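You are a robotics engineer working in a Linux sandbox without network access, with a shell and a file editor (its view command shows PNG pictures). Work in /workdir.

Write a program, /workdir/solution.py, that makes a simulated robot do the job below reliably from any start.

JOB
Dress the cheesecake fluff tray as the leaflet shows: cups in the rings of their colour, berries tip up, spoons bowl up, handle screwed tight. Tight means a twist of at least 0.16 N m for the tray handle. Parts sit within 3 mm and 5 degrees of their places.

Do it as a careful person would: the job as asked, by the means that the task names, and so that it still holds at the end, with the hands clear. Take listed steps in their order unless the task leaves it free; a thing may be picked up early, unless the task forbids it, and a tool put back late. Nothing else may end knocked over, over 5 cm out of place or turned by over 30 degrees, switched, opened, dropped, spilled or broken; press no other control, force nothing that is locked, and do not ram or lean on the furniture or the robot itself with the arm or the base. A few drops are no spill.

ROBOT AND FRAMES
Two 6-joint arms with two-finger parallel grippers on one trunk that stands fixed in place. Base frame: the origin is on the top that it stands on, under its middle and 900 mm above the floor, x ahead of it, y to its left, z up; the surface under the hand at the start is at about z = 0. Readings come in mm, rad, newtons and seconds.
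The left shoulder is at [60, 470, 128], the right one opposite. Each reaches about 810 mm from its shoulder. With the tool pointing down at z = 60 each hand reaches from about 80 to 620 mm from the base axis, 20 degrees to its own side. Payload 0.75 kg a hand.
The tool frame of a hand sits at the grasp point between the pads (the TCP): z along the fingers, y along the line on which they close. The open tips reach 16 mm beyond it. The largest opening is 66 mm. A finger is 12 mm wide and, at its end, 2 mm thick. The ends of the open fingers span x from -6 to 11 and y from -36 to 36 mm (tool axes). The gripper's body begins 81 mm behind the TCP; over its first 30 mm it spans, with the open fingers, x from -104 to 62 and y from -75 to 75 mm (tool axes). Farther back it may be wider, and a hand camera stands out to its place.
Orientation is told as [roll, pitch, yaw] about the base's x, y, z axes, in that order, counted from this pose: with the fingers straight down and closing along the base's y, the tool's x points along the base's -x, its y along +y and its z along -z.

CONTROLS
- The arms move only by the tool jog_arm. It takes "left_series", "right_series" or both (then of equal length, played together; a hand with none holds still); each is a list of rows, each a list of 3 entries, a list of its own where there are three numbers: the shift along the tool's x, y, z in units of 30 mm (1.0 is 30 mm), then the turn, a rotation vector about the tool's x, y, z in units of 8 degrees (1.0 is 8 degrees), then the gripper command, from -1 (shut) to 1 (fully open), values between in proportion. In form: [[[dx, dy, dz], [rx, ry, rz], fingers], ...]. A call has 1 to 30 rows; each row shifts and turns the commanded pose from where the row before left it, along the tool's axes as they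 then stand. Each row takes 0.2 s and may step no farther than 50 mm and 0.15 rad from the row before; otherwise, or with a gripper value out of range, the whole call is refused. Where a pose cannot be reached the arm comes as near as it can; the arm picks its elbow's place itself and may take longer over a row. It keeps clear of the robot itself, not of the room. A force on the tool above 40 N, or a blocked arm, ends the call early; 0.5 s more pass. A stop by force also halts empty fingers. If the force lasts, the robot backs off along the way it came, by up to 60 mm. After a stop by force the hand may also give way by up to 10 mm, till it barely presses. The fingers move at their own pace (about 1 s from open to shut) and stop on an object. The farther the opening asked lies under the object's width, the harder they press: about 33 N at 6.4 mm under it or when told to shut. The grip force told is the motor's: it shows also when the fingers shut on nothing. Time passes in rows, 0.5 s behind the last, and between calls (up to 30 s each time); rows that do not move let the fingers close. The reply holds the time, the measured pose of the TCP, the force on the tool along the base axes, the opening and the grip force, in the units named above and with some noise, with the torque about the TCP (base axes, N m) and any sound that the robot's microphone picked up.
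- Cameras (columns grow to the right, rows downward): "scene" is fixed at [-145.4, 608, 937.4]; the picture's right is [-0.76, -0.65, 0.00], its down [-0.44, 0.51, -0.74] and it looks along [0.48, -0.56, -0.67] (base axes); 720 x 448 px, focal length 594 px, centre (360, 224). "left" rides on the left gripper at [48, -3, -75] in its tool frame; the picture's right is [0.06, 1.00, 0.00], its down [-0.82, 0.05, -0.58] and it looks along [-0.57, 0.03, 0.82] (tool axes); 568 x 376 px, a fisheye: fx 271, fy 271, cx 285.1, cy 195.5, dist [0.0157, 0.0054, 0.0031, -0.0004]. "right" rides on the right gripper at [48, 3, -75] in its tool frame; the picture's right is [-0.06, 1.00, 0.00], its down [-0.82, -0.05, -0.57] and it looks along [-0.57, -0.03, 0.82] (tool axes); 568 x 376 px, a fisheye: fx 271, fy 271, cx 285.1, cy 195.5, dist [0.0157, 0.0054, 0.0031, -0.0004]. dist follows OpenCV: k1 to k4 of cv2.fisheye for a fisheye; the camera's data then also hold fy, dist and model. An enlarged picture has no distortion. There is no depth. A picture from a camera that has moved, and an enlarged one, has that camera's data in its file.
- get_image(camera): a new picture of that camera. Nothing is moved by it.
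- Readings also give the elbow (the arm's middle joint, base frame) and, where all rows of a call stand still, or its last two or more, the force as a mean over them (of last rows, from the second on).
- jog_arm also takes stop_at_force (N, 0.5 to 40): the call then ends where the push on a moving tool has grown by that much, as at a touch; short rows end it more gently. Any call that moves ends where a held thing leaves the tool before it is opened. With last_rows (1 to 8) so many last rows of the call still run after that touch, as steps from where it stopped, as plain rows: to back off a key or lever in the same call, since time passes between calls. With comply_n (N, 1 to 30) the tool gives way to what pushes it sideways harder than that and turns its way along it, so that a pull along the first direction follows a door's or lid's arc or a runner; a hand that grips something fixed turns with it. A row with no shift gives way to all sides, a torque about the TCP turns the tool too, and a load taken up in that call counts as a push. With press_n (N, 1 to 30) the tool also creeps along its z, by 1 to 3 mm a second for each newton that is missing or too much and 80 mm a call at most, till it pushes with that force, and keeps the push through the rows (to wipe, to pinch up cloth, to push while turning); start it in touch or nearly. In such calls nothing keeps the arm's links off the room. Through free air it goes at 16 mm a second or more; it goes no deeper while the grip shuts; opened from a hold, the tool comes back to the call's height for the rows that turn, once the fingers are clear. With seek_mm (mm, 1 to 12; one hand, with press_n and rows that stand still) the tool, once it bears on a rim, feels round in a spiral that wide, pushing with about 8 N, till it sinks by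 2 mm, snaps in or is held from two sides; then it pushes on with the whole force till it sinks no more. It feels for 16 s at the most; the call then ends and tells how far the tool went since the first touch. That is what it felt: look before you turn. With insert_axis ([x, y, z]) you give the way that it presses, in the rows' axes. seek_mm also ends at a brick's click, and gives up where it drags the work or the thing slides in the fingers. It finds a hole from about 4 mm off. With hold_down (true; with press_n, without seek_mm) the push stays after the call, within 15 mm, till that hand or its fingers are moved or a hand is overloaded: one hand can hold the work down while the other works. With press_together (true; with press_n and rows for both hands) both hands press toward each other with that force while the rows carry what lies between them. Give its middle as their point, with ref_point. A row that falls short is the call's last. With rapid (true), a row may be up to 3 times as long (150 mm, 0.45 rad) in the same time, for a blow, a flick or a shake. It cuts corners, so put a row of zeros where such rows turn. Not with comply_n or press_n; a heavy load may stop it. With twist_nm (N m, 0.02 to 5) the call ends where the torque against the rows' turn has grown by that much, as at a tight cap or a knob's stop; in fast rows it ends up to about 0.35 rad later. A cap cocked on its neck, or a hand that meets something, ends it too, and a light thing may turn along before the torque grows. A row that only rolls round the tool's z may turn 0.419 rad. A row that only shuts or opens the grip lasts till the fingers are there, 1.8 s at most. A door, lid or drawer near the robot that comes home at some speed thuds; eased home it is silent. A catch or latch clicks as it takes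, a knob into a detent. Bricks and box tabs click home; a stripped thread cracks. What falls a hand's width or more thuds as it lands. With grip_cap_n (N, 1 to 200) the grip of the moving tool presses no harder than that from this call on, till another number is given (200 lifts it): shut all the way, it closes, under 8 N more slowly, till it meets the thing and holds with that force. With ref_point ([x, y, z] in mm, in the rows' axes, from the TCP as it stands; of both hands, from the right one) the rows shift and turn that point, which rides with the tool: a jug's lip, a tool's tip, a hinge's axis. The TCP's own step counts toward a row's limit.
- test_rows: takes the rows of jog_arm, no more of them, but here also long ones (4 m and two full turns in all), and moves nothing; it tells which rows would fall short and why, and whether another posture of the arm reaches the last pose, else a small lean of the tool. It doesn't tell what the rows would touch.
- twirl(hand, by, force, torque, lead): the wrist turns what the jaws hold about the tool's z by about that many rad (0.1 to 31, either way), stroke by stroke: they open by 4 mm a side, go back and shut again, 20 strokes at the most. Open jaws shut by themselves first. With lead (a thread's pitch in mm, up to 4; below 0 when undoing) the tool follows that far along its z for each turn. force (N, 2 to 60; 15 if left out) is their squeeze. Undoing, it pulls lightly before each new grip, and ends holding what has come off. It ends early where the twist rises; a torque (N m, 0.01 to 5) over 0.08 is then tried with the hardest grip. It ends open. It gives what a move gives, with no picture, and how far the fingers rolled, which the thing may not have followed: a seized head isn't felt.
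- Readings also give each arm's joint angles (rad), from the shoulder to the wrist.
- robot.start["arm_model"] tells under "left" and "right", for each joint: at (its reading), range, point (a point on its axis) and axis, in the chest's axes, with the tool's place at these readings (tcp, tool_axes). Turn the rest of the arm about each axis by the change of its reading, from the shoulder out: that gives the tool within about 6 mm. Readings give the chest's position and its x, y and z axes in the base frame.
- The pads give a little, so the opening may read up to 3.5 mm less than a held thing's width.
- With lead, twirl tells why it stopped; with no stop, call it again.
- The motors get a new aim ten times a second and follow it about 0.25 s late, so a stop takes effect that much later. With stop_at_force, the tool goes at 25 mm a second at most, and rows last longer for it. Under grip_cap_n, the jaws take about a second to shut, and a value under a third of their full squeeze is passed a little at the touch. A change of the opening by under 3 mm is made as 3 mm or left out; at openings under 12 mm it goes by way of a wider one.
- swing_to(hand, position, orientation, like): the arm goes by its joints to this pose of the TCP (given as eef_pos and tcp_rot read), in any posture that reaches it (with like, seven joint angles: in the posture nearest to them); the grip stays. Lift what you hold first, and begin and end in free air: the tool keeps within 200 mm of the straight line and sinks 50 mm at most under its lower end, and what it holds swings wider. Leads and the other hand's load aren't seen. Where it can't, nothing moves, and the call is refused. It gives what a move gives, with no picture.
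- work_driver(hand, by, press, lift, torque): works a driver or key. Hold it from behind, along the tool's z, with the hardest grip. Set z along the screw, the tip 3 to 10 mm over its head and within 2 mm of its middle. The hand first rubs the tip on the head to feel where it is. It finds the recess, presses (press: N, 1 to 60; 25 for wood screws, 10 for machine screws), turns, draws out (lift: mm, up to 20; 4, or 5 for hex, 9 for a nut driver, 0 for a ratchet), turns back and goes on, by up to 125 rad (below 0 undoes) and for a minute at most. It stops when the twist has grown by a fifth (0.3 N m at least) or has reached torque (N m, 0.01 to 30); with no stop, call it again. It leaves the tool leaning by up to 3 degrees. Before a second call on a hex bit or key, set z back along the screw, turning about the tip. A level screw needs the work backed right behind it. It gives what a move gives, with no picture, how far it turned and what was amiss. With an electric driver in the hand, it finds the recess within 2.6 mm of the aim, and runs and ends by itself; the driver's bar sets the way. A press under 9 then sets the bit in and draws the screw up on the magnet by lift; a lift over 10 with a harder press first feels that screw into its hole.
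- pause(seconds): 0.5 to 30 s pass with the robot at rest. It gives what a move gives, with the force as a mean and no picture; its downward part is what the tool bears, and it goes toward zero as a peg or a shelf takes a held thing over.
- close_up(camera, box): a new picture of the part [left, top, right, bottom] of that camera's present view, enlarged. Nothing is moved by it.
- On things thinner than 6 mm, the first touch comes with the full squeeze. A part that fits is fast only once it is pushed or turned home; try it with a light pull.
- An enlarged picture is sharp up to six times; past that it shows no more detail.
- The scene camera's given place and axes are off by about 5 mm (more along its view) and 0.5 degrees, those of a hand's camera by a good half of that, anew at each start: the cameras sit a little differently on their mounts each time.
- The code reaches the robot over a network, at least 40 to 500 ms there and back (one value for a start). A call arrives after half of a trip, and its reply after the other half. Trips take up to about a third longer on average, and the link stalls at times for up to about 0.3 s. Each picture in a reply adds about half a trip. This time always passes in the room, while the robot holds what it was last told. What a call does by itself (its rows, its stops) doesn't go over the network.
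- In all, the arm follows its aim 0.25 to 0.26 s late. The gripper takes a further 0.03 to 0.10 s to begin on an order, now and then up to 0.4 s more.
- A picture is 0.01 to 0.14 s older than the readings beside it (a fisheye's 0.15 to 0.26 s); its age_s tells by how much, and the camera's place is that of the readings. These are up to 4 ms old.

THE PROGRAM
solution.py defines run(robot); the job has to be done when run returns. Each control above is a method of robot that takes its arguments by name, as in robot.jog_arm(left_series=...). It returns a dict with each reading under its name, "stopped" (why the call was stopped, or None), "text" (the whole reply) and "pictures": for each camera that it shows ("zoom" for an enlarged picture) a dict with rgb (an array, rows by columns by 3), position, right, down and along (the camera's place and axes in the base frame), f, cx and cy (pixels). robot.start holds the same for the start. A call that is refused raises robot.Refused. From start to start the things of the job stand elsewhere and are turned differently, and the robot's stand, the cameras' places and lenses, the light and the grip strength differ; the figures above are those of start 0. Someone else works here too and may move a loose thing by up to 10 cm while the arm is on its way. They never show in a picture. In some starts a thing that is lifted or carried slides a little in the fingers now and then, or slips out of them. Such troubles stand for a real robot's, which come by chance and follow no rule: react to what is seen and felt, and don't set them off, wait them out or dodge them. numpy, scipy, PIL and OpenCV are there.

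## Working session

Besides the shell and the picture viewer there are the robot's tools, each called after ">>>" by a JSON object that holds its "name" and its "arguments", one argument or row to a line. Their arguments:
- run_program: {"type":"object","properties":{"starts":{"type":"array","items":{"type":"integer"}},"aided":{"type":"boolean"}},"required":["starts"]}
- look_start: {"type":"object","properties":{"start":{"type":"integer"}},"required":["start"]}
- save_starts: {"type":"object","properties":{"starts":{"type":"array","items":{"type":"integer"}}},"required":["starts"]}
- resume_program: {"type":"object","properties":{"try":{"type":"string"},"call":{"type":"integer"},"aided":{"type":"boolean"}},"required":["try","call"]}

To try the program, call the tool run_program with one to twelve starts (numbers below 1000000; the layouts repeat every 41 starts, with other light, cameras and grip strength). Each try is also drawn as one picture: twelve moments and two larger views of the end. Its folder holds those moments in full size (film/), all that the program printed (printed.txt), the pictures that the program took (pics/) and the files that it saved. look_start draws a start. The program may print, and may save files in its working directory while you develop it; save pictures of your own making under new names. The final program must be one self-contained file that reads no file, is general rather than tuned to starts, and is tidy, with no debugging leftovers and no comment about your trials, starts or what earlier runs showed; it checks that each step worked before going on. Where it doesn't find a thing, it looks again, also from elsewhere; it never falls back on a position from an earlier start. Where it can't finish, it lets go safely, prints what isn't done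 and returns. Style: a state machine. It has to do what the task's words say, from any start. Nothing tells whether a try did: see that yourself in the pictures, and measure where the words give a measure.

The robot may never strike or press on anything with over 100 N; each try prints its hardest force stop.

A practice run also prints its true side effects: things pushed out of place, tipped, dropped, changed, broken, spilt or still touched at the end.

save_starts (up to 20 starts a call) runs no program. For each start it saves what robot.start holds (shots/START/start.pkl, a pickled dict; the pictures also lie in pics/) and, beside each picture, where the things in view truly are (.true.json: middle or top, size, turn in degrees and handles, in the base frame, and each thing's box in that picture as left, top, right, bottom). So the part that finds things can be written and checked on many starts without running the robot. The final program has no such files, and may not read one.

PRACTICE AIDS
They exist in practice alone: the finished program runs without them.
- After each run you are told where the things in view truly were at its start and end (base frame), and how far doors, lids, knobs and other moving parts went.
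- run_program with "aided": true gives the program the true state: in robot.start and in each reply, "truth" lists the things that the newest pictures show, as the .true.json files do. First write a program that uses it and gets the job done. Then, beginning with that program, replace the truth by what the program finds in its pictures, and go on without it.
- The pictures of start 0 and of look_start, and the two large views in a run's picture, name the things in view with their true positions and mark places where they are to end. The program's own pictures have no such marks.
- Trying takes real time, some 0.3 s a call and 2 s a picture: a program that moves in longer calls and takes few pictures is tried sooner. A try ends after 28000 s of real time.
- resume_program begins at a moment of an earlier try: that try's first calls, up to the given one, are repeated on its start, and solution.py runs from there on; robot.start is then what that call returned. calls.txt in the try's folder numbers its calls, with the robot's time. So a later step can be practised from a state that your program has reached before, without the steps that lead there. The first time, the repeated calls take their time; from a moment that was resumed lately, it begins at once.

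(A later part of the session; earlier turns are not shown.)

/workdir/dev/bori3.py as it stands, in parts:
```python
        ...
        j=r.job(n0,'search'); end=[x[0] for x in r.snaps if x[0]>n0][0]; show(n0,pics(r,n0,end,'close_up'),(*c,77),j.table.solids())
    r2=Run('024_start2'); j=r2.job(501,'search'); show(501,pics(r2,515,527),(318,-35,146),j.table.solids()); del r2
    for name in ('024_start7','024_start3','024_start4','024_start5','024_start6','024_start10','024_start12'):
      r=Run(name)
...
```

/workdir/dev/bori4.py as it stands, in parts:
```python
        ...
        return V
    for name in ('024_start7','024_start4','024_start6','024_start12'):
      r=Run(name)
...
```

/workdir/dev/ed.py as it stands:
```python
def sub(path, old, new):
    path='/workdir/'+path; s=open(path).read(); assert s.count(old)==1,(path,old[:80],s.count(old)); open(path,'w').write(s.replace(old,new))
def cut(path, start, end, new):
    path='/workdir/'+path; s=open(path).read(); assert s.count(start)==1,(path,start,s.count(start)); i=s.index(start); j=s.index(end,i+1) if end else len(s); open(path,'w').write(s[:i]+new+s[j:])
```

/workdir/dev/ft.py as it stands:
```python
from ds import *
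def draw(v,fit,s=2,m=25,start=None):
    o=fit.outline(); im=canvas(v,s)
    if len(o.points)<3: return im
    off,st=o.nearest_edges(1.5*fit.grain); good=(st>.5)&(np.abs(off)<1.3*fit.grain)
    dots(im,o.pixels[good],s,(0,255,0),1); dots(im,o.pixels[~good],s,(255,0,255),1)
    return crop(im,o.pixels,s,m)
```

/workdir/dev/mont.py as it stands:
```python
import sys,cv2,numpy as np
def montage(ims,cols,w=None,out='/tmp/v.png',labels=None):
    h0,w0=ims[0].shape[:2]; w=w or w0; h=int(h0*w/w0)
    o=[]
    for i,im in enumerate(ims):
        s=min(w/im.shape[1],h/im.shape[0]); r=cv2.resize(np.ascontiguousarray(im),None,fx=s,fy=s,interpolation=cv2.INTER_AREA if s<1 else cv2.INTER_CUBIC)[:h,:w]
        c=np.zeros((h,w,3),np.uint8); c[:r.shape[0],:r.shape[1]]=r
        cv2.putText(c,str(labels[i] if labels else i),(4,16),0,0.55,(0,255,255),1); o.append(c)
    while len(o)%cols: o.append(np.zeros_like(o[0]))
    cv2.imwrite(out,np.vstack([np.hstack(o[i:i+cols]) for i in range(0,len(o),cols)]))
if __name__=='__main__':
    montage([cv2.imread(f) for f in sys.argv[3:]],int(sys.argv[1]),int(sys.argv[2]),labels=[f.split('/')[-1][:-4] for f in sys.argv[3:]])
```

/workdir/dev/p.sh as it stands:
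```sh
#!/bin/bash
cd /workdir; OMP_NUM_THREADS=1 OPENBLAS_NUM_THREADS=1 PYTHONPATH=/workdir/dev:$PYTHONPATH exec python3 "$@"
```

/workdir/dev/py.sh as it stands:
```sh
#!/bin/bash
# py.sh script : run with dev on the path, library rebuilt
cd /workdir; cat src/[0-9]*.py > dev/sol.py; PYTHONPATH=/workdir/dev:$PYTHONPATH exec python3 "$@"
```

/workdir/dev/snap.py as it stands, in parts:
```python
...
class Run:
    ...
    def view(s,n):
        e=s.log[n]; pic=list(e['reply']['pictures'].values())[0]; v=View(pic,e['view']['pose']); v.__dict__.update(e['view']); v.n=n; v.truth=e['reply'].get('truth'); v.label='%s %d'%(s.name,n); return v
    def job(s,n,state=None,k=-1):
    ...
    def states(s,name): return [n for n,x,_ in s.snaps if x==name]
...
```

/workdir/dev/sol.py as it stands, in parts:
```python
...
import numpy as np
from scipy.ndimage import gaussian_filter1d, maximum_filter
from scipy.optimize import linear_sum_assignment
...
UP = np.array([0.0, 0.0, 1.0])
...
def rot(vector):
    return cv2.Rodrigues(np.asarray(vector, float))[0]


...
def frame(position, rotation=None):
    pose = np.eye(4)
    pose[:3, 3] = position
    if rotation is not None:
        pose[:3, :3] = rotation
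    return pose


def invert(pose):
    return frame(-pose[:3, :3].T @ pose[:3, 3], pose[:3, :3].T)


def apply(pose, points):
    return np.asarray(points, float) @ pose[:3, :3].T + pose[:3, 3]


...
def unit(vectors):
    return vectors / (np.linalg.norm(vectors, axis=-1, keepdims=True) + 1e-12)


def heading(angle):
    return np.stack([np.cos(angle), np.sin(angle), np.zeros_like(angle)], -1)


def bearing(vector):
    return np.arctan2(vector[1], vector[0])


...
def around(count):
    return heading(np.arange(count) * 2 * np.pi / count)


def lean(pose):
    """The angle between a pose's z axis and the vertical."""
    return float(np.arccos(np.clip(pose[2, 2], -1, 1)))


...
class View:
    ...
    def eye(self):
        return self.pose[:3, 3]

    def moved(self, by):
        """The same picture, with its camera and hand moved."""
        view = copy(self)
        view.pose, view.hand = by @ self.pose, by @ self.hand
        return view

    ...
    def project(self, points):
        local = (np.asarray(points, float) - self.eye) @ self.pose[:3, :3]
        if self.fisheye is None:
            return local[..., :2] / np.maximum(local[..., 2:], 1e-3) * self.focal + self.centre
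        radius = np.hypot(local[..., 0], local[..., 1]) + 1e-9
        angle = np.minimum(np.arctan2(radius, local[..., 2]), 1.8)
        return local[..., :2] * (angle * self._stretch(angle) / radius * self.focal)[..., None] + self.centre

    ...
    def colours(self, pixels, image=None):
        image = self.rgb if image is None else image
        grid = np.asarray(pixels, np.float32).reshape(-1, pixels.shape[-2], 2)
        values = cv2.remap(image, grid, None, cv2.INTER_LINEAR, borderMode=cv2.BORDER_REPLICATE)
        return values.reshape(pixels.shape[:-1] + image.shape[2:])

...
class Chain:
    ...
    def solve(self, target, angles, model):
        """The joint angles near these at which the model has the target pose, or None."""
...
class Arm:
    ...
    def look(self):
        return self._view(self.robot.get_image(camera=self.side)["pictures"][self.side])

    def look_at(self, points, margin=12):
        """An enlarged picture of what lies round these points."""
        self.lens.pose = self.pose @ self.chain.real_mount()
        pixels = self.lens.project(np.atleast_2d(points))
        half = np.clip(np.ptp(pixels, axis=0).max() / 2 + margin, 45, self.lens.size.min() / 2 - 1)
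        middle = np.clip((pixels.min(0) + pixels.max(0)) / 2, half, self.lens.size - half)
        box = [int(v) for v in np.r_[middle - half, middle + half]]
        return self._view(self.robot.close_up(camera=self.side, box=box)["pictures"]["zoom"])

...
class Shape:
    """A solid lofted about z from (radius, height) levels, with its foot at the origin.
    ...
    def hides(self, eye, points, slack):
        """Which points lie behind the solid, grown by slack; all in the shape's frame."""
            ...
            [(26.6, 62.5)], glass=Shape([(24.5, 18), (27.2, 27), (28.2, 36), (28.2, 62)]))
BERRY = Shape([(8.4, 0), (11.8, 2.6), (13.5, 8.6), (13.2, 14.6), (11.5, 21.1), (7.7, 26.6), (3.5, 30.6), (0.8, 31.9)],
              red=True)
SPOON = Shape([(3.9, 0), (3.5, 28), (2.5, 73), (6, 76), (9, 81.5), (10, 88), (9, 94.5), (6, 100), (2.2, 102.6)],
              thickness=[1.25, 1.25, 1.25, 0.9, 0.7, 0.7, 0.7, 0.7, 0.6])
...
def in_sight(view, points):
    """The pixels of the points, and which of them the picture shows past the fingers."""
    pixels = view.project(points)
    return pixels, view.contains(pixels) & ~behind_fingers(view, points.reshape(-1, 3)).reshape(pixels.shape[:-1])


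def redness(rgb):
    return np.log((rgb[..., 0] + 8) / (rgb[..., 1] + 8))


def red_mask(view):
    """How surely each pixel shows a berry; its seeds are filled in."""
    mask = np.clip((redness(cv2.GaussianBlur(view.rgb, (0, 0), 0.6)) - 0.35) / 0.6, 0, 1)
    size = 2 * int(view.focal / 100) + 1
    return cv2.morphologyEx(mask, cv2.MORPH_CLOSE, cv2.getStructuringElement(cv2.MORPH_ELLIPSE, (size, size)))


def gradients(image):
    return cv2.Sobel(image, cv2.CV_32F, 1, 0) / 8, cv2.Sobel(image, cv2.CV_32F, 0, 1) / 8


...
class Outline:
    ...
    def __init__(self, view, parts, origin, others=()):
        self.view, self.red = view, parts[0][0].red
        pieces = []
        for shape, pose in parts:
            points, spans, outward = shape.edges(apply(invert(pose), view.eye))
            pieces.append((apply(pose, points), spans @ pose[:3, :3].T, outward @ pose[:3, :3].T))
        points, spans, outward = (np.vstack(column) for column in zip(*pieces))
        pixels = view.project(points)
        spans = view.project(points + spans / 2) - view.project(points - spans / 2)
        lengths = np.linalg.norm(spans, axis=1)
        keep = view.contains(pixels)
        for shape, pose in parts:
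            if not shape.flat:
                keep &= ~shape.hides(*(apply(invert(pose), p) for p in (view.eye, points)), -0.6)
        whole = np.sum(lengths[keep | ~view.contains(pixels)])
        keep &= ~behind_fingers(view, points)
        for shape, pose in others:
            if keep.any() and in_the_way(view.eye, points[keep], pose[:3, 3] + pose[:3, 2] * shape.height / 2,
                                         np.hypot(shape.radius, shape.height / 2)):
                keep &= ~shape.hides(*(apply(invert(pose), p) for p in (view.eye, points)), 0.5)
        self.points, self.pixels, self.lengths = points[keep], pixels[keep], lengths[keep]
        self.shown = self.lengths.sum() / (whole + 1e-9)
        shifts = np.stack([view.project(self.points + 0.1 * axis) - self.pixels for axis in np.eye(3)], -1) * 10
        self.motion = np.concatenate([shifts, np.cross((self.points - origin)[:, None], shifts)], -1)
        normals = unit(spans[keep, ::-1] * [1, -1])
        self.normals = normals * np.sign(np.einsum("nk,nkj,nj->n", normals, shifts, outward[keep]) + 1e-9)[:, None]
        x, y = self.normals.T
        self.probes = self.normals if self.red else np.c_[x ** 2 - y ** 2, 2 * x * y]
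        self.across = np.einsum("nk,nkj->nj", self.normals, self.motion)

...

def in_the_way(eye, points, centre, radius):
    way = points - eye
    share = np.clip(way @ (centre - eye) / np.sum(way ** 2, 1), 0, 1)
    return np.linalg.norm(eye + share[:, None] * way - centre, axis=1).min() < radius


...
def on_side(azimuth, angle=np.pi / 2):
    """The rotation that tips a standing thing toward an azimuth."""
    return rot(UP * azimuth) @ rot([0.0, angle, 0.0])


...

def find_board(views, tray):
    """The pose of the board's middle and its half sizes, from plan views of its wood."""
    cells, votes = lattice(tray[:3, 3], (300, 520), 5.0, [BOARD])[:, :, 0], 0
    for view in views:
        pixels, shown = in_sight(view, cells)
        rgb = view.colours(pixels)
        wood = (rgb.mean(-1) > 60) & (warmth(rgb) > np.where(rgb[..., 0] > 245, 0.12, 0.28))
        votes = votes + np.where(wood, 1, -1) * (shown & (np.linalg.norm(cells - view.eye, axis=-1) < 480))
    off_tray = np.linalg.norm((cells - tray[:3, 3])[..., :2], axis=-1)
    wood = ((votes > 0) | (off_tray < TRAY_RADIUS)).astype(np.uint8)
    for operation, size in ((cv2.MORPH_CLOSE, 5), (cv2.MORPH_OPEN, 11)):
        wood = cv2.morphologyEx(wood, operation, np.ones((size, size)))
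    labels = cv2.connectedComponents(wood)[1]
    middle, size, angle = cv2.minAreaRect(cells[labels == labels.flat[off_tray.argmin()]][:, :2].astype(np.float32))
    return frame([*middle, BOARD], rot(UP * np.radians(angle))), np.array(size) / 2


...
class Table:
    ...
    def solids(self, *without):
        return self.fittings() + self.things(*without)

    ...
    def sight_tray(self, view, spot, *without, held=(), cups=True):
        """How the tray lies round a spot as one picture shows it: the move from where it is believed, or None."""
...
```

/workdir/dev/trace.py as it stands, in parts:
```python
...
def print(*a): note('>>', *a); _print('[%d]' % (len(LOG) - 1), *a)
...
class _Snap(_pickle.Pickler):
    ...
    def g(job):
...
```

```bash
cd /workdir && cp -r src src_024 && cat > /tmp/e1.py <<'EOF'
from ed import *
sub('src/45_shapes.py','''BERRY = Shape([(8.4, 0), (11.8, 2.6), (13.5, 8.6), (13.2, 14.6), (11.5, 21.1), (7.7, 26.6), (3.5, 30.6), (0.8, 31.9)],
              red=True)''','''BERRY = Shape([(8, 0), (11.7, 2.6), (13.9, 8.6), (13.3, 14.6), (11.3, 21.1), (7.9, 26.6), (3.6, 30.6), (0.8, 31.9)],
              red=True)''')
cut('src/45_shapes.py','def red_mask(view):','def gradients','''def red_mask(view):
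    """How surely each pixel shows a berry; its seeds are filled in."""
    if "mask" not in view.fields:
        mask = np.clip((redness(cv2.GaussianBlur(view.rgb, (0, 0), 0.6)) - 0.35) / 0.6, 0, 1)
        disc = cv2.getStructuringElement(cv2.MORPH_ELLIPSE, (2 * int(view.focal / 100) + 1,) * 2)
        view.fields["mask"] = cv2.morphologyEx(mask, cv2.MORPH_CLOSE, disc)
    return view.fields["mask"]


''')
sub('src/47_scan.py','''def find_board(views, tray):''','''def berry_hull():
    """Points of a berry's skin about its waist; it is a little oval and lopsided."""
    angles = np.radians(np.arange(0, 360, 15))
    girth = 1 + 0.064 * np.cos(2 * angles + 0.37) + 0.029 * np.cos(3 * angles + 1.18)
    axis = (BERRY.heights[:, None] - BERRY_WAIST) * [-0.033, -0.033, 1]
    return (BERRY.radii[:, None, None] * girth[:, None] * heading(angles) + axis[:, None]).reshape(-1, 3)


def tangent_planes(view, point, others):
    """Normals of planes through the camera that touch the red patch round a point."""
    sight = unit(point - view.eye)
    side = unit(np.cross(sight, view.pose[:3, 0]))
    spokes = around(36)[:, :2] @ np.array([side, np.cross(sight, side)])
    radii = np.arange(7, 23, 0.25)
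    pixels, shown = in_sight(view, point + radii[:, None] * spokes[:, None])
    red = view.colours(pixels, red_mask(view))
    edge = (0.004 * np.cumsum(red - 0.4, 1) - gaussian_filter1d(red, 3, axis=1, order=1)).argmax(1)
    rim = point + radii[edge, None] * spokes
    good = (edge > 2) & (edge < len(radii) - 3) & shown[np.arange(len(edge)), np.minimum(edge + 6, len(radii) - 1)]
    for shape, pose in others:
        beyond = rim + unit(rim - view.eye) * (60 if shape.red else -8)
        if in_the_way(view.eye, beyond, shape, pose):
            good &= ~shape.hides(*(apply(invert(pose), p) for p in (view.eye, beyond)), 1.5)
    normals = unit(np.cross(np.roll(rim, 1, 0) - view.eye, np.roll(rim, -1, 0) - view.eye))
    normals *= np.sign(np.sum(normals * spokes, 1))[:, None]
    return normals[good & np.roll(good, 1) & np.roll(good, -1)]


def lie_of_berry(views, point, others):
    """The pose of the berry about a point, from its outlines in several pictures. In doubt it is taken to stand."""
    turns = np.array([on_side(azimuth, angle) @ rot(UP * spin) for angle in np.radians(np.arange(0, 181, 12))
                      for azimuth in np.linspace(0, 2 * np.pi, 1 + int(27 * np.sin(angle)), endpoint=False)
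                      for spin in np.radians(np.arange(0, 360, 30))])
    hull, best = berry_hull().T.astype(np.float32), np.eye(3)
    for tried in (turns[::13], turns):
        planes = [tangent_planes(view, point, others) for view in views]
        normals = np.vstack(planes)
        if len(normals) < 20:
            break
        gaps = (np.hstack([plane @ (view.eye - point) for plane, view in zip(planes, views)])
                - np.array([((normals @ turn).astype(np.float32) @ hull).max(1) for turn in tried]))
        # unknown: the berry's shift, its growth and a shift of each camera
        effect = np.c_[normals, np.ones(len(normals)), block_diag(*planes)]
        stiffness = np.r_[np.full(3, 1e-3), 48.0, np.full(3 * len(views), 4.0)]
        solver = np.linalg.solve(effect.T @ effect + np.diag(stiffness), effect.T).T
        change = gaps @ solver
        for _ in range(6):
            misfit = gaps - change @ effect.T
            change = (gaps - misfit ** 3 / (0.8 + misfit ** 2)) @ solver
        cost = np.log1p(((gaps - change @ effect.T) / 0.6) ** 2).sum(1) + change ** 2 @ stiffness
        standing, fallen = tried[:, 2, 2] > 0.97, tried[:, 2, 2] < 0.85
        index = np.select([standing, fallen], [0.72 * cost, cost], np.inf).argmin()
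        point, best = point + change[index, :3], np.eye(3) if standing[index] else tried[index]
        DEBUG[:] = [cost[fallen].min() / cost[standing].min(), cost.min() / len(normals), len(normals)]
    return frame(point - BERRY_WAIST * best[:, 2], best)
DEBUG = []

def find_board(views, tray):''')
sub('src/45_shapes.py','''def in_the_way(eye, points, centre, radius):
    way = points - eye
''','''def in_the_way(eye, points, shape, pose):
    """Whether the ball round a shape comes between an eye and any of the points."""
    way, centre = points - eye, apply(pose, UP * shape.height / 2)
''')
sub('src/45_shapes.py','''axis=1).min() < radius
''','''axis=1).min() < np.hypot(shape.radius, shape.height / 2)
''')
sub('src/45_shapes.py','''in_the_way(view.eye, points[keep], pose[:3, 3] + pose[:3, 2] * shape.height / 2,
                                         np.hypot(shape.radius, shape.height / 2)):''','''in_the_way(view.eye, points[keep], shape, pose):''')
sub('src/45_shapes.py','''SPOON = Shape(''','''BERRY_WAIST = 13.0
SPOON = Shape(''')
sub('src/10_geometry.py','from scipy.ndimage','from scipy.linalg import block_diag\nfrom scipy.ndimage')
EOF
bash dev/p.sh /tmp/e1.py && cat > dev/bori5.py <<'EOF'
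from snap import *
import sol
def pics(r,a,b,name=None): return [r.view(n) for n in range(a,b+1) if r.log[n]['name'] in ((name,) if name else ('get_image','close_up'))]
def show(V,pt,o):
    t=time.time(); p=lie_of_berry(V,np.array(pt,float),o); return '%d@%d r%.2f c%.2f n%d %.1fs'%(np.degrees(lean(p)),np.degrees(bearing(p[:3,2])),*sol.DEBUG,time.time()-t)
r=Run('024_start7')
for n0,a,b,c in ((435,442,447,(285,-222,77)),(1117,1132,1145,(405,15,146))):
    print(n0,show(pics(r,a,b),c,r.job(n0,'search').table.solids()))
S=r.states('search')
for n0,c in zip([n for n in S if 570<n<700],[(310,-228),(262,-178),(318,-253),(315,-228),(314,-254)]):
    j=r.job(n0,'search'); end=[x[0] for x in r.snaps if x[0]>n0][0]; print(n0,show(pics(r,n0,end,'close_up'),(*c,77),j.table.solids()))
r=Run('024_start2'); j=r.job(501,'search'); print(501,show(pics(r,515,527),(318,-35,146),j.table.solids()))
for name in ('024_start7','024_start3','024_start4','024_start5','024_start6','024_start10','024_start12'):
  r=Run(name)
  for n0 in r.states('inspect'):
    if name[-1]=='7' and not 700<n0<1050 or name[-1]!='7' and n0!=r.states('inspect')[-1]: continue
    j=r.job(n0,'inspect'); end=[x[0] for x in r.snaps if x[0]>n0][0]; V=pics(r,n0+1,end,'get_image')
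    V=[v.moved(invert(j.table.sight_tray(v,j.table.tray[:3,3],cups=False))) for v in V]
    print(name,n0,[show(V,s.part.pose[:3,3]+UP*13,j.table.solids(s.part)).replace('0@0 ','')[:-5] for s in j.table.seats[12:18] if s.part],flush=True)
EOF
bash dev/py.sh dev/bori5.py
```

```text
435 0@0 r3.43 c0.14 n108 0.5s
1117 96@26 r0.59 c0.77 n216 0.8s
580 0@0 r1.30 c0.42 n108 0.5s
609 0@0 r1.59 c0.38 n108 0.5s
638 0@0 r1.38 c0.39 n108 0.4s
667 0@0 r1.79 c0.21 n108 0.4s
696 0@0 r2.92 c0.15 n108 0.4s
501 72@152 r0.41 c0.38 n216 0.7s
024_start7 729 ['r1.65 c0.32 n145', 'r1.23 c0.75 n170', 'r1.00 c0.97 n142', 'r1.03 c0.90 n156', 'r1.59 c0.46 n168', 'r0.99 c1.04 n163']
024_start7 792 ['r1.75 c0.32 n142', 'r1.07 c0.74 n169', 'r1.00 c0.97 n138', 'r0.93 c0.85 n157', 'r1.62 c0.53 n172', 'r0.98 c1.10 n161']
024_start7 884 ['r1.44 c0.35 n114', 'r1.07 c0.68 n115', 'r1.13 c0.92 n147', 'r1.10 c0.77 n166', 'r1.26 c0.43 n142', 'r1.13 c1.02 n121']
024_start7 954 ['r1.17 c0.39 n109', 'r1.24 c0.68 n121', 'r1.00 c1.14 n143', 'r1.15 c0.52 n140', 'r1.20 c0.49 n142', '59@29 r0.64 c0.67 n125']
024_start7 990 ['r1.12 c0.38 n110', 'r1.21 c0.72 n121', 'r0.93 c1.06 n154', 'r1.14 c0.55 n138', 'r1.08 c0.54 n140', '84@39 r0.45 c0.58 n120']
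024_start7 1033 ['r1.19 c0.36 n110', 'r1.19 c0.69 n122', 'r0.93 c1.09 n144', 'r1.15 c0.54 n137', 'r1.15 c0.53 n141', '96@26 r0.43 c0.59 n115']
024_start3 764 ['r1.24 c0.51 n115', 'r1.25 c0.82 n126', 'r0.93 c0.63 n131', 'r0.99 c0.76 n153', 'r1.08 c0.61 n128', 'r1.11 c0.75 n139']
024_start4 777 ['r0.93 c0.82 n92', 'r1.06 c0.84 n123', 'r0.84 c1.07 n144', 'r1.17 c0.90 n134', 'r1.15 c0.47 n120', '96@-133 r0.71 c0.76 n95']
024_start5 690 ['r1.34 c0.46 n113', 'r1.25 c0.65 n134', 'r1.15 c0.85 n142', 'r1.02 c0.65 n155', 'r1.27 c0.47 n115', 'r1.21 c1.12 n138']
024_start6 920 ['r1.07 c1.11 n91', 'r1.06 c0.76 n109', 'r0.93 c0.92 n131', 'r1.28 c0.75 n129', 'r1.18 c0.64 n120', 'r1.03 c0.74 n102']
024_start10 769 ['r1.52 c0.48 n115', 'r1.02 c1.07 n131', 'r0.89 c0.60 n137', 'r1.04 c1.10 n156', 'r1.12 c0.79 n116', 'r1.07 c1.30 n152']
024_start12 764 ['r0.88 c0.85 n122', 'r1.15 c0.63 n124', 'r1.00 c1.01 n134', 'r0.92 c1.47 n160', 'r1.07 c0.59 n108', 'r1.09 c0.96 n140']
```

```bash
cd /workdir && cat > /tmp/b6.py <<'EOF'
from snap import *
import sol
def pics(r,a,b,name=None): return [r.view(n) for n in range(a,b+1) if r.log[n]['name'] in ((name,) if name else ('get_image','close_up'))]
rows=[]
for name,k in (('024_start4',5),('024_start12',3),('024_start4',2),('024_start10',5)):
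    r=Run(name); n0=r.states('inspect')[-1]
    j=r.job(n0,'inspect'); end=[x[0] for x in r.snaps if x[0]>n0][0]; V=pics(r,n0+1,end,'get_image')
    V=[v.moved(invert(j.table.sight_tray(v,j.table.tray[:3,3],cups=False))) for v in V]
    s=j.table.seats[12+k]; pt=s.part.pose[:3,3]+UP*13; row=[]
    for v in V:
        sight=unit(pt-v.eye); side=unit(np.cross(sight,v.pose[:3,1])); g=np.linspace(-26,26,170); b=np.cross(sight,side)
        P=pt-g[None,:,None]*side-g[:,None,None]*b
        im=v.colours(v.project(P)).clip(0,255).astype(np.uint8).copy()
        N=tangent_planes(v,pt,j.table.solids(s.part))
        for n in N:
            d=n@(v.eye-pt); q=n*d; cv2.circle(im,(int(85-q@side*170/52),int(85-q@b*170/52)),1,(0,255,0),-1)
        row.append(im)
    while len(row)<6: row.append(row[0]*0)
    rows.append(np.hstack(row[:6])); print(s.rests_on.flavour)
cv2.imwrite('/tmp/v.png',np.vstack(rows)[...,::-1])
EOF
bash dev/py.sh /tmp/b6.py
```

```text
strawberry
cocoa
strawberry
strawberry
```

View /tmp/v.png

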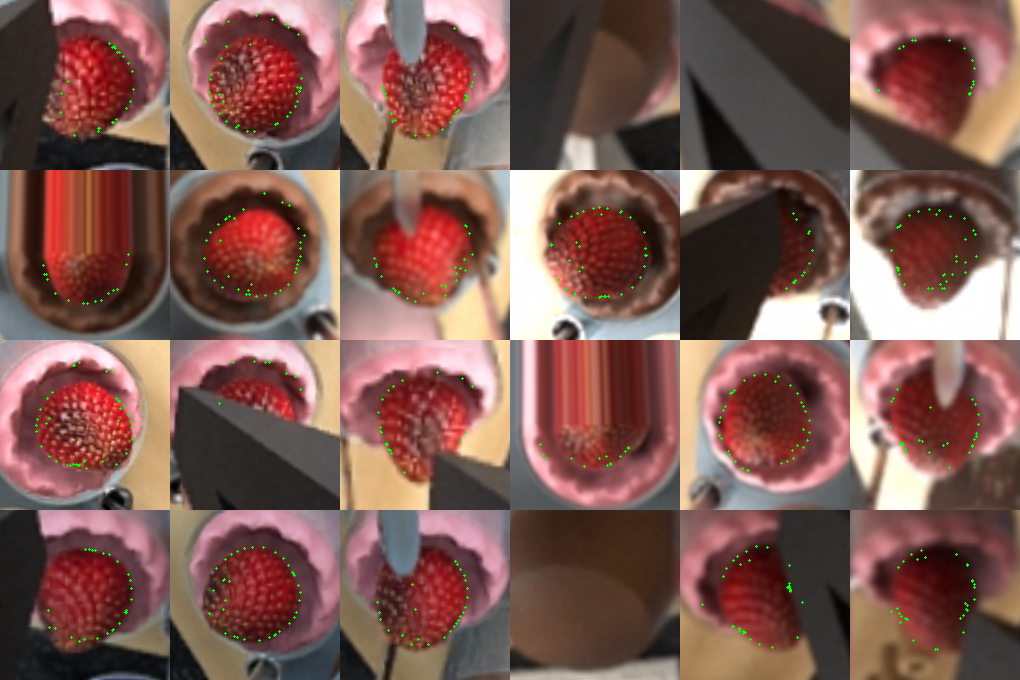

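```bash
cd /workdir && grep -h -E "examine|do not hold" runs/02[1-4]*/notes.txt | cut -c1-170 | head -50; grep -l "do not hold" runs/02[0-4]*/notes.txt
```

```text
522    examine [317.8  65.8 141.9] 146 -> (array([320.6,  68.2, 150.1]), 17, 72)
606    examine [247.3  37.4 149.2] 68 -> (array([247.2,  38.6, 148.7]), 65, 101)
636    examine [341.6 275.2  88. ] 19 -> (array([340.1, 275.5,  83.7]), 30, 114)
734    examine [338.5 278.2  78.6] 21 -> (array([339.8, 277.6,  80.8]), 0, -158)
889    examine [320.2  72.2 141.5] 148 -> (array([322.5,  75.3, 149.1]), 17, 52)
122    examine [249.7 195.7  90.5] 89 -> (array([249.2, 195. ,  90.3]), 82, -94)
497    examine [ 266.1 -169.2   65.7] 169 -> (array([ 266.6, -169.9,   70.2]), 163, 46)
544    examine [ 327.3 -226.9   84.4] 18 -> (array([ 331. , -224. ,   80.8]), 0, -120)
690    examine [ 214.4 -244.3   78.1] 92 -> (array([ 214. , -244.9,   76.3]), 88, 101)
713    examine [ 210.3 -243.7   77.6] 92 -> (array([ 209.4, -244.1,   76.1]), 88, 103)
194    examine [322.9 -82.4 114.5] 2 -> (array([325.2, -86.5, 106.7]), 0, 5)
234    examine [393.2  32.1 110.5] 3 -> (array([393.4,  34.3, 108. ]), 0, 28)
273    examine [259.4 -42.  110.5] 3 -> (array([257.2, -46. , 105.6]), 0, -136)
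313    examine [256.6 -44.6 100.8] 3 -> (array([256.8, -45.9, 103.3]), 0, 67)
403    examine [322.  179.2  89.2] 92 -> (array([321.3, 179.9,  90.3]), 87, -65)
514    examine [402.9 305.1  89.1] 3 -> (array([402.1, 306.8,  95.4]), 0, -63)
875    examine [393.8  41.7 148.5] 86 -> (array([398.3,  46.7, 150.2]), 0, -40)
915    examine [279.4  -0.4 103.2] 44 -> (array([279.5,  -6.4,  94.5]), 123, 72)
969    examine [269.4 -42.8  93.3] 65 -> (array([269.4, -44.6,  95.4]), 88, -62)
1019    examine [194.3 -54.   75.6] 169 -> (array([197.2, -56.9,  78. ]), 101, -58)
1067    examine [238.3 -45.5  96.2] 111 -> (array([237.8, -44.9,  98.5]), 142, 122)
1100    examine [ 259.4 -161.6   80.7] 20 -> (array([ 257.3, -165.7,   78.1]), 103, -128)
505    examine [309.4  81.8  92.6] 151 -> (array([309.2,  85.9,  94.4]), 97, 61)
575    examine [ 404.6 -262.3   76.5] 145 -> (array([ 399.9, -259.7,   77.8]), 97, 170)
649    examine [ 289.5 -202.9   64.6] 110 -> (array([ 291.3, -200.3,   70.7]), 149, 53)
677    examine [ 312.5 -252.8   63.3] 168 -> (array([ 312.8, -253.5,   70.7]), 171, 58)
704    examine [ 285.5 -204.2   69.1] 168 -> (array([ 285.5, -204.4,   71.5]), 156, -101)
732    examine [ 288.4 -199.2   65.9] 168 -> (array([ 289.8, -198.9,   70.8]), 150, 42)
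760    examine [ 313.6 -253.6   79. ] 3 -> (array([ 312.2, -253.4,   79.7]), 22, -173)
950    examine [ 226.8 -302.7  134.9] 0 -> (array([ 227.3, -302.2,  135.1]), 0, -127)
428    examine [ 221.4 -156.5   74.4] 45 -> (array([ 222.8, -158.2,   74.9]), 112, -135)
525    examine [ 348.9 -275.    66.2] 170 -> (array([ 348.9, -273.6,   71.5]), 172, 39)
553    examine [ 288.1 -222.4   72. ] 148 -> (array([ 288.2, -222.5,   72.5]), 148, 74)
582    examine [ 289.7 -224.6   81.7] 18 -> (array([ 293.1, -223.1,   80.9]), 0, -157)
74    examine [226.9 139.3  96.8] 0 -> (False, array([226.1, 138.9,  97.3]), 0, 117)
527    examine [318.3 -35.3 146. ] 95 -> False
533    examine [450.5 227.  136.9] 124 -> False
553    examine [319.2 -29.9 146.6] 107 -> False
565    examine [244.5 485.6 156.4] 123 -> False
571    examine [507.7 356.4  71.9] 105 -> False
577    examine [497.8 343.6 102.7] 104 -> False
135    examine [389.  247.9  96.6] 0 -> (False, array([389.6, 248.2,  97.3]), 0, -127)
137    examine [297.4 247.7  89.9] 89 -> (False, array([297.7, 247.6,  91.8]), 83, 73)
271    examine [331.4 252.5  96.5] 0 -> (False, array([331.6, 253.1,  97.3]), 0, -114)
185    examine [421.9 291.4  96.6] 0 -> (False, array([421.1, 291.4,  97.3]), 0, -135)
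447    examine [ 285.1 -222.2   69.3] 169 -> (False, array([ 285.2, -222.1,   72.1]), 162, 119)
592    examine [ 309.4 -228.6   72.6] 168 -> (False, array([ 310.2, -228. ,   72.6]), 169, 170)
621    examine [ 262.3 -177.9   69.2] 167 -> (False, array([ 262.2, -178. ,   71.8]), 151, -99)
650    examine [ 318.7 -253.4   69.1] 168 -> (False, array([ 318.7, -253.2,   70.8]), 168, -8)
679    examine [ 315.  -228.    72.8] 129 -> (False, array([ 314.3, -227.4,   72.5]), 139, 7)
```

```bash
cd /workdir && grep -E "In (carry|lower|grip|release)" runs/02[0-4]*/printed.txt | cut -c1-200 | head -40
```

```text
runs/021_start0/printed.txt:[414] In lower: the berry does not go into its seat.
runs/021_start0/printed.txt:[432] In carry: no clear way for the right hand.
runs/021_start0/printed.txt:[447] In carry: no clear way for the right hand.
runs/021_start0/printed.txt:[462] In carry: no clear way for the right hand.
runs/022_start1/printed.txt:[491] In carry: the berry is not in the fingers as it was taken.
runs/022_start3/printed.txt:[197] In lower: the spoon does not go into its seat.
runs/022_start3/printed.txt:[208] In lower: the spoon does not go into its seat.
runs/022_start3/printed.txt:[285] In carry: no clear way for the right hand.
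runs/022_start3/printed.txt:[286] In carry: no clear way for the right hand.
runs/022_start3/printed.txt:[287] In carry: no clear way for the right hand.
runs/022_start3/printed.txt:[288] In carry: no clear way for the right hand.
runs/022_start3/printed.txt:[289] In carry: no clear way for the right hand.
runs/022_start3/printed.txt:[290] In carry: no clear way for the right hand.
runs/022_start3/printed.txt:[291] In carry: no clear way for the right hand.
runs/022_start3/printed.txt:[292] In carry: no clear way for the right hand.
runs/022_start3/printed.txt:[361] In carry: the right arm was stopped in row 16 (right hand): the held thing left the tool; the commanded pose is now the measured one.
runs/022_start4/printed.txt:[440] In grip: the right arm was stopped in row 5 (right hand): the held thing left the tool; the commanded pose is now the measured one.
runs/022_start4/printed.txt:[455] In carry: no clear way for the right hand.
runs/022_start4/printed.txt:[456] In carry: no clear way for the right hand.
runs/022_start4/printed.txt:[457] In carry: no clear way for the right hand.
runs/022_start4/printed.txt:[458] In carry: no clear way for the right hand.
runs/022_start4/printed.txt:[459] In carry: no clear way for the right hand.
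runs/022_start4/printed.txt:[460] In carry: no clear way for the right hand.
runs/022_start4/printed.txt:[461] In carry: no clear way for the right hand.
runs/022_start4/printed.txt:[462] In carry: no clear way for the right hand.
runs/023_start10/printed.txt:[254] In lower: the spoon does not go into its seat.
runs/023_start10/printed.txt:[362] In lower: the spoon does not go into its seat.
runs/023_start10/printed.txt:[374] In lower: the spoon does not go into its seat.
runs/023_start10/printed.txt:[493] In grip: the fingers did not close on the berry.
runs/023_start10/printed.txt:[578] In carry: TEST drop at [254.6  30.2 190.7].
runs/023_start10/printed.txt:[860] In grip: the fingers did not close on the berry.
runs/023_start2/printed.txt:[108] In carry: the left arm was stopped in row 8 (left hand): the held thing left the tool; the commanded pose is now the measured one.
runs/023_start5/printed.txt:[301] In lower: the spoon does not go into its seat.
runs/023_start5/printed.txt:[483] In carry: TEST drop at [ 267.1 -172.2  165. ].
runs/023_start5/printed.txt:[676] In carry: the right arm was stopped in row 5 (right hand): the held thing left the tool; the commanded pose is now the measured one.
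runs/023_start5/printed.txt:[699] In carry: the right arm was stopped in row 1 (right hand): the held thing left the tool; the commanded pose is now the measured one.
runs/023_start6/printed.txt:[322] In carry: the tray is not where it was.
runs/023_start6/printed.txt:[335] In lower: the cup does not go into its seat.
runs/023_start6/printed.txt:[346] In lower: the cup does not go into its seat.
runs/023_start6/printed.txt:[358] In lower: the cup does not go into its seat.
```

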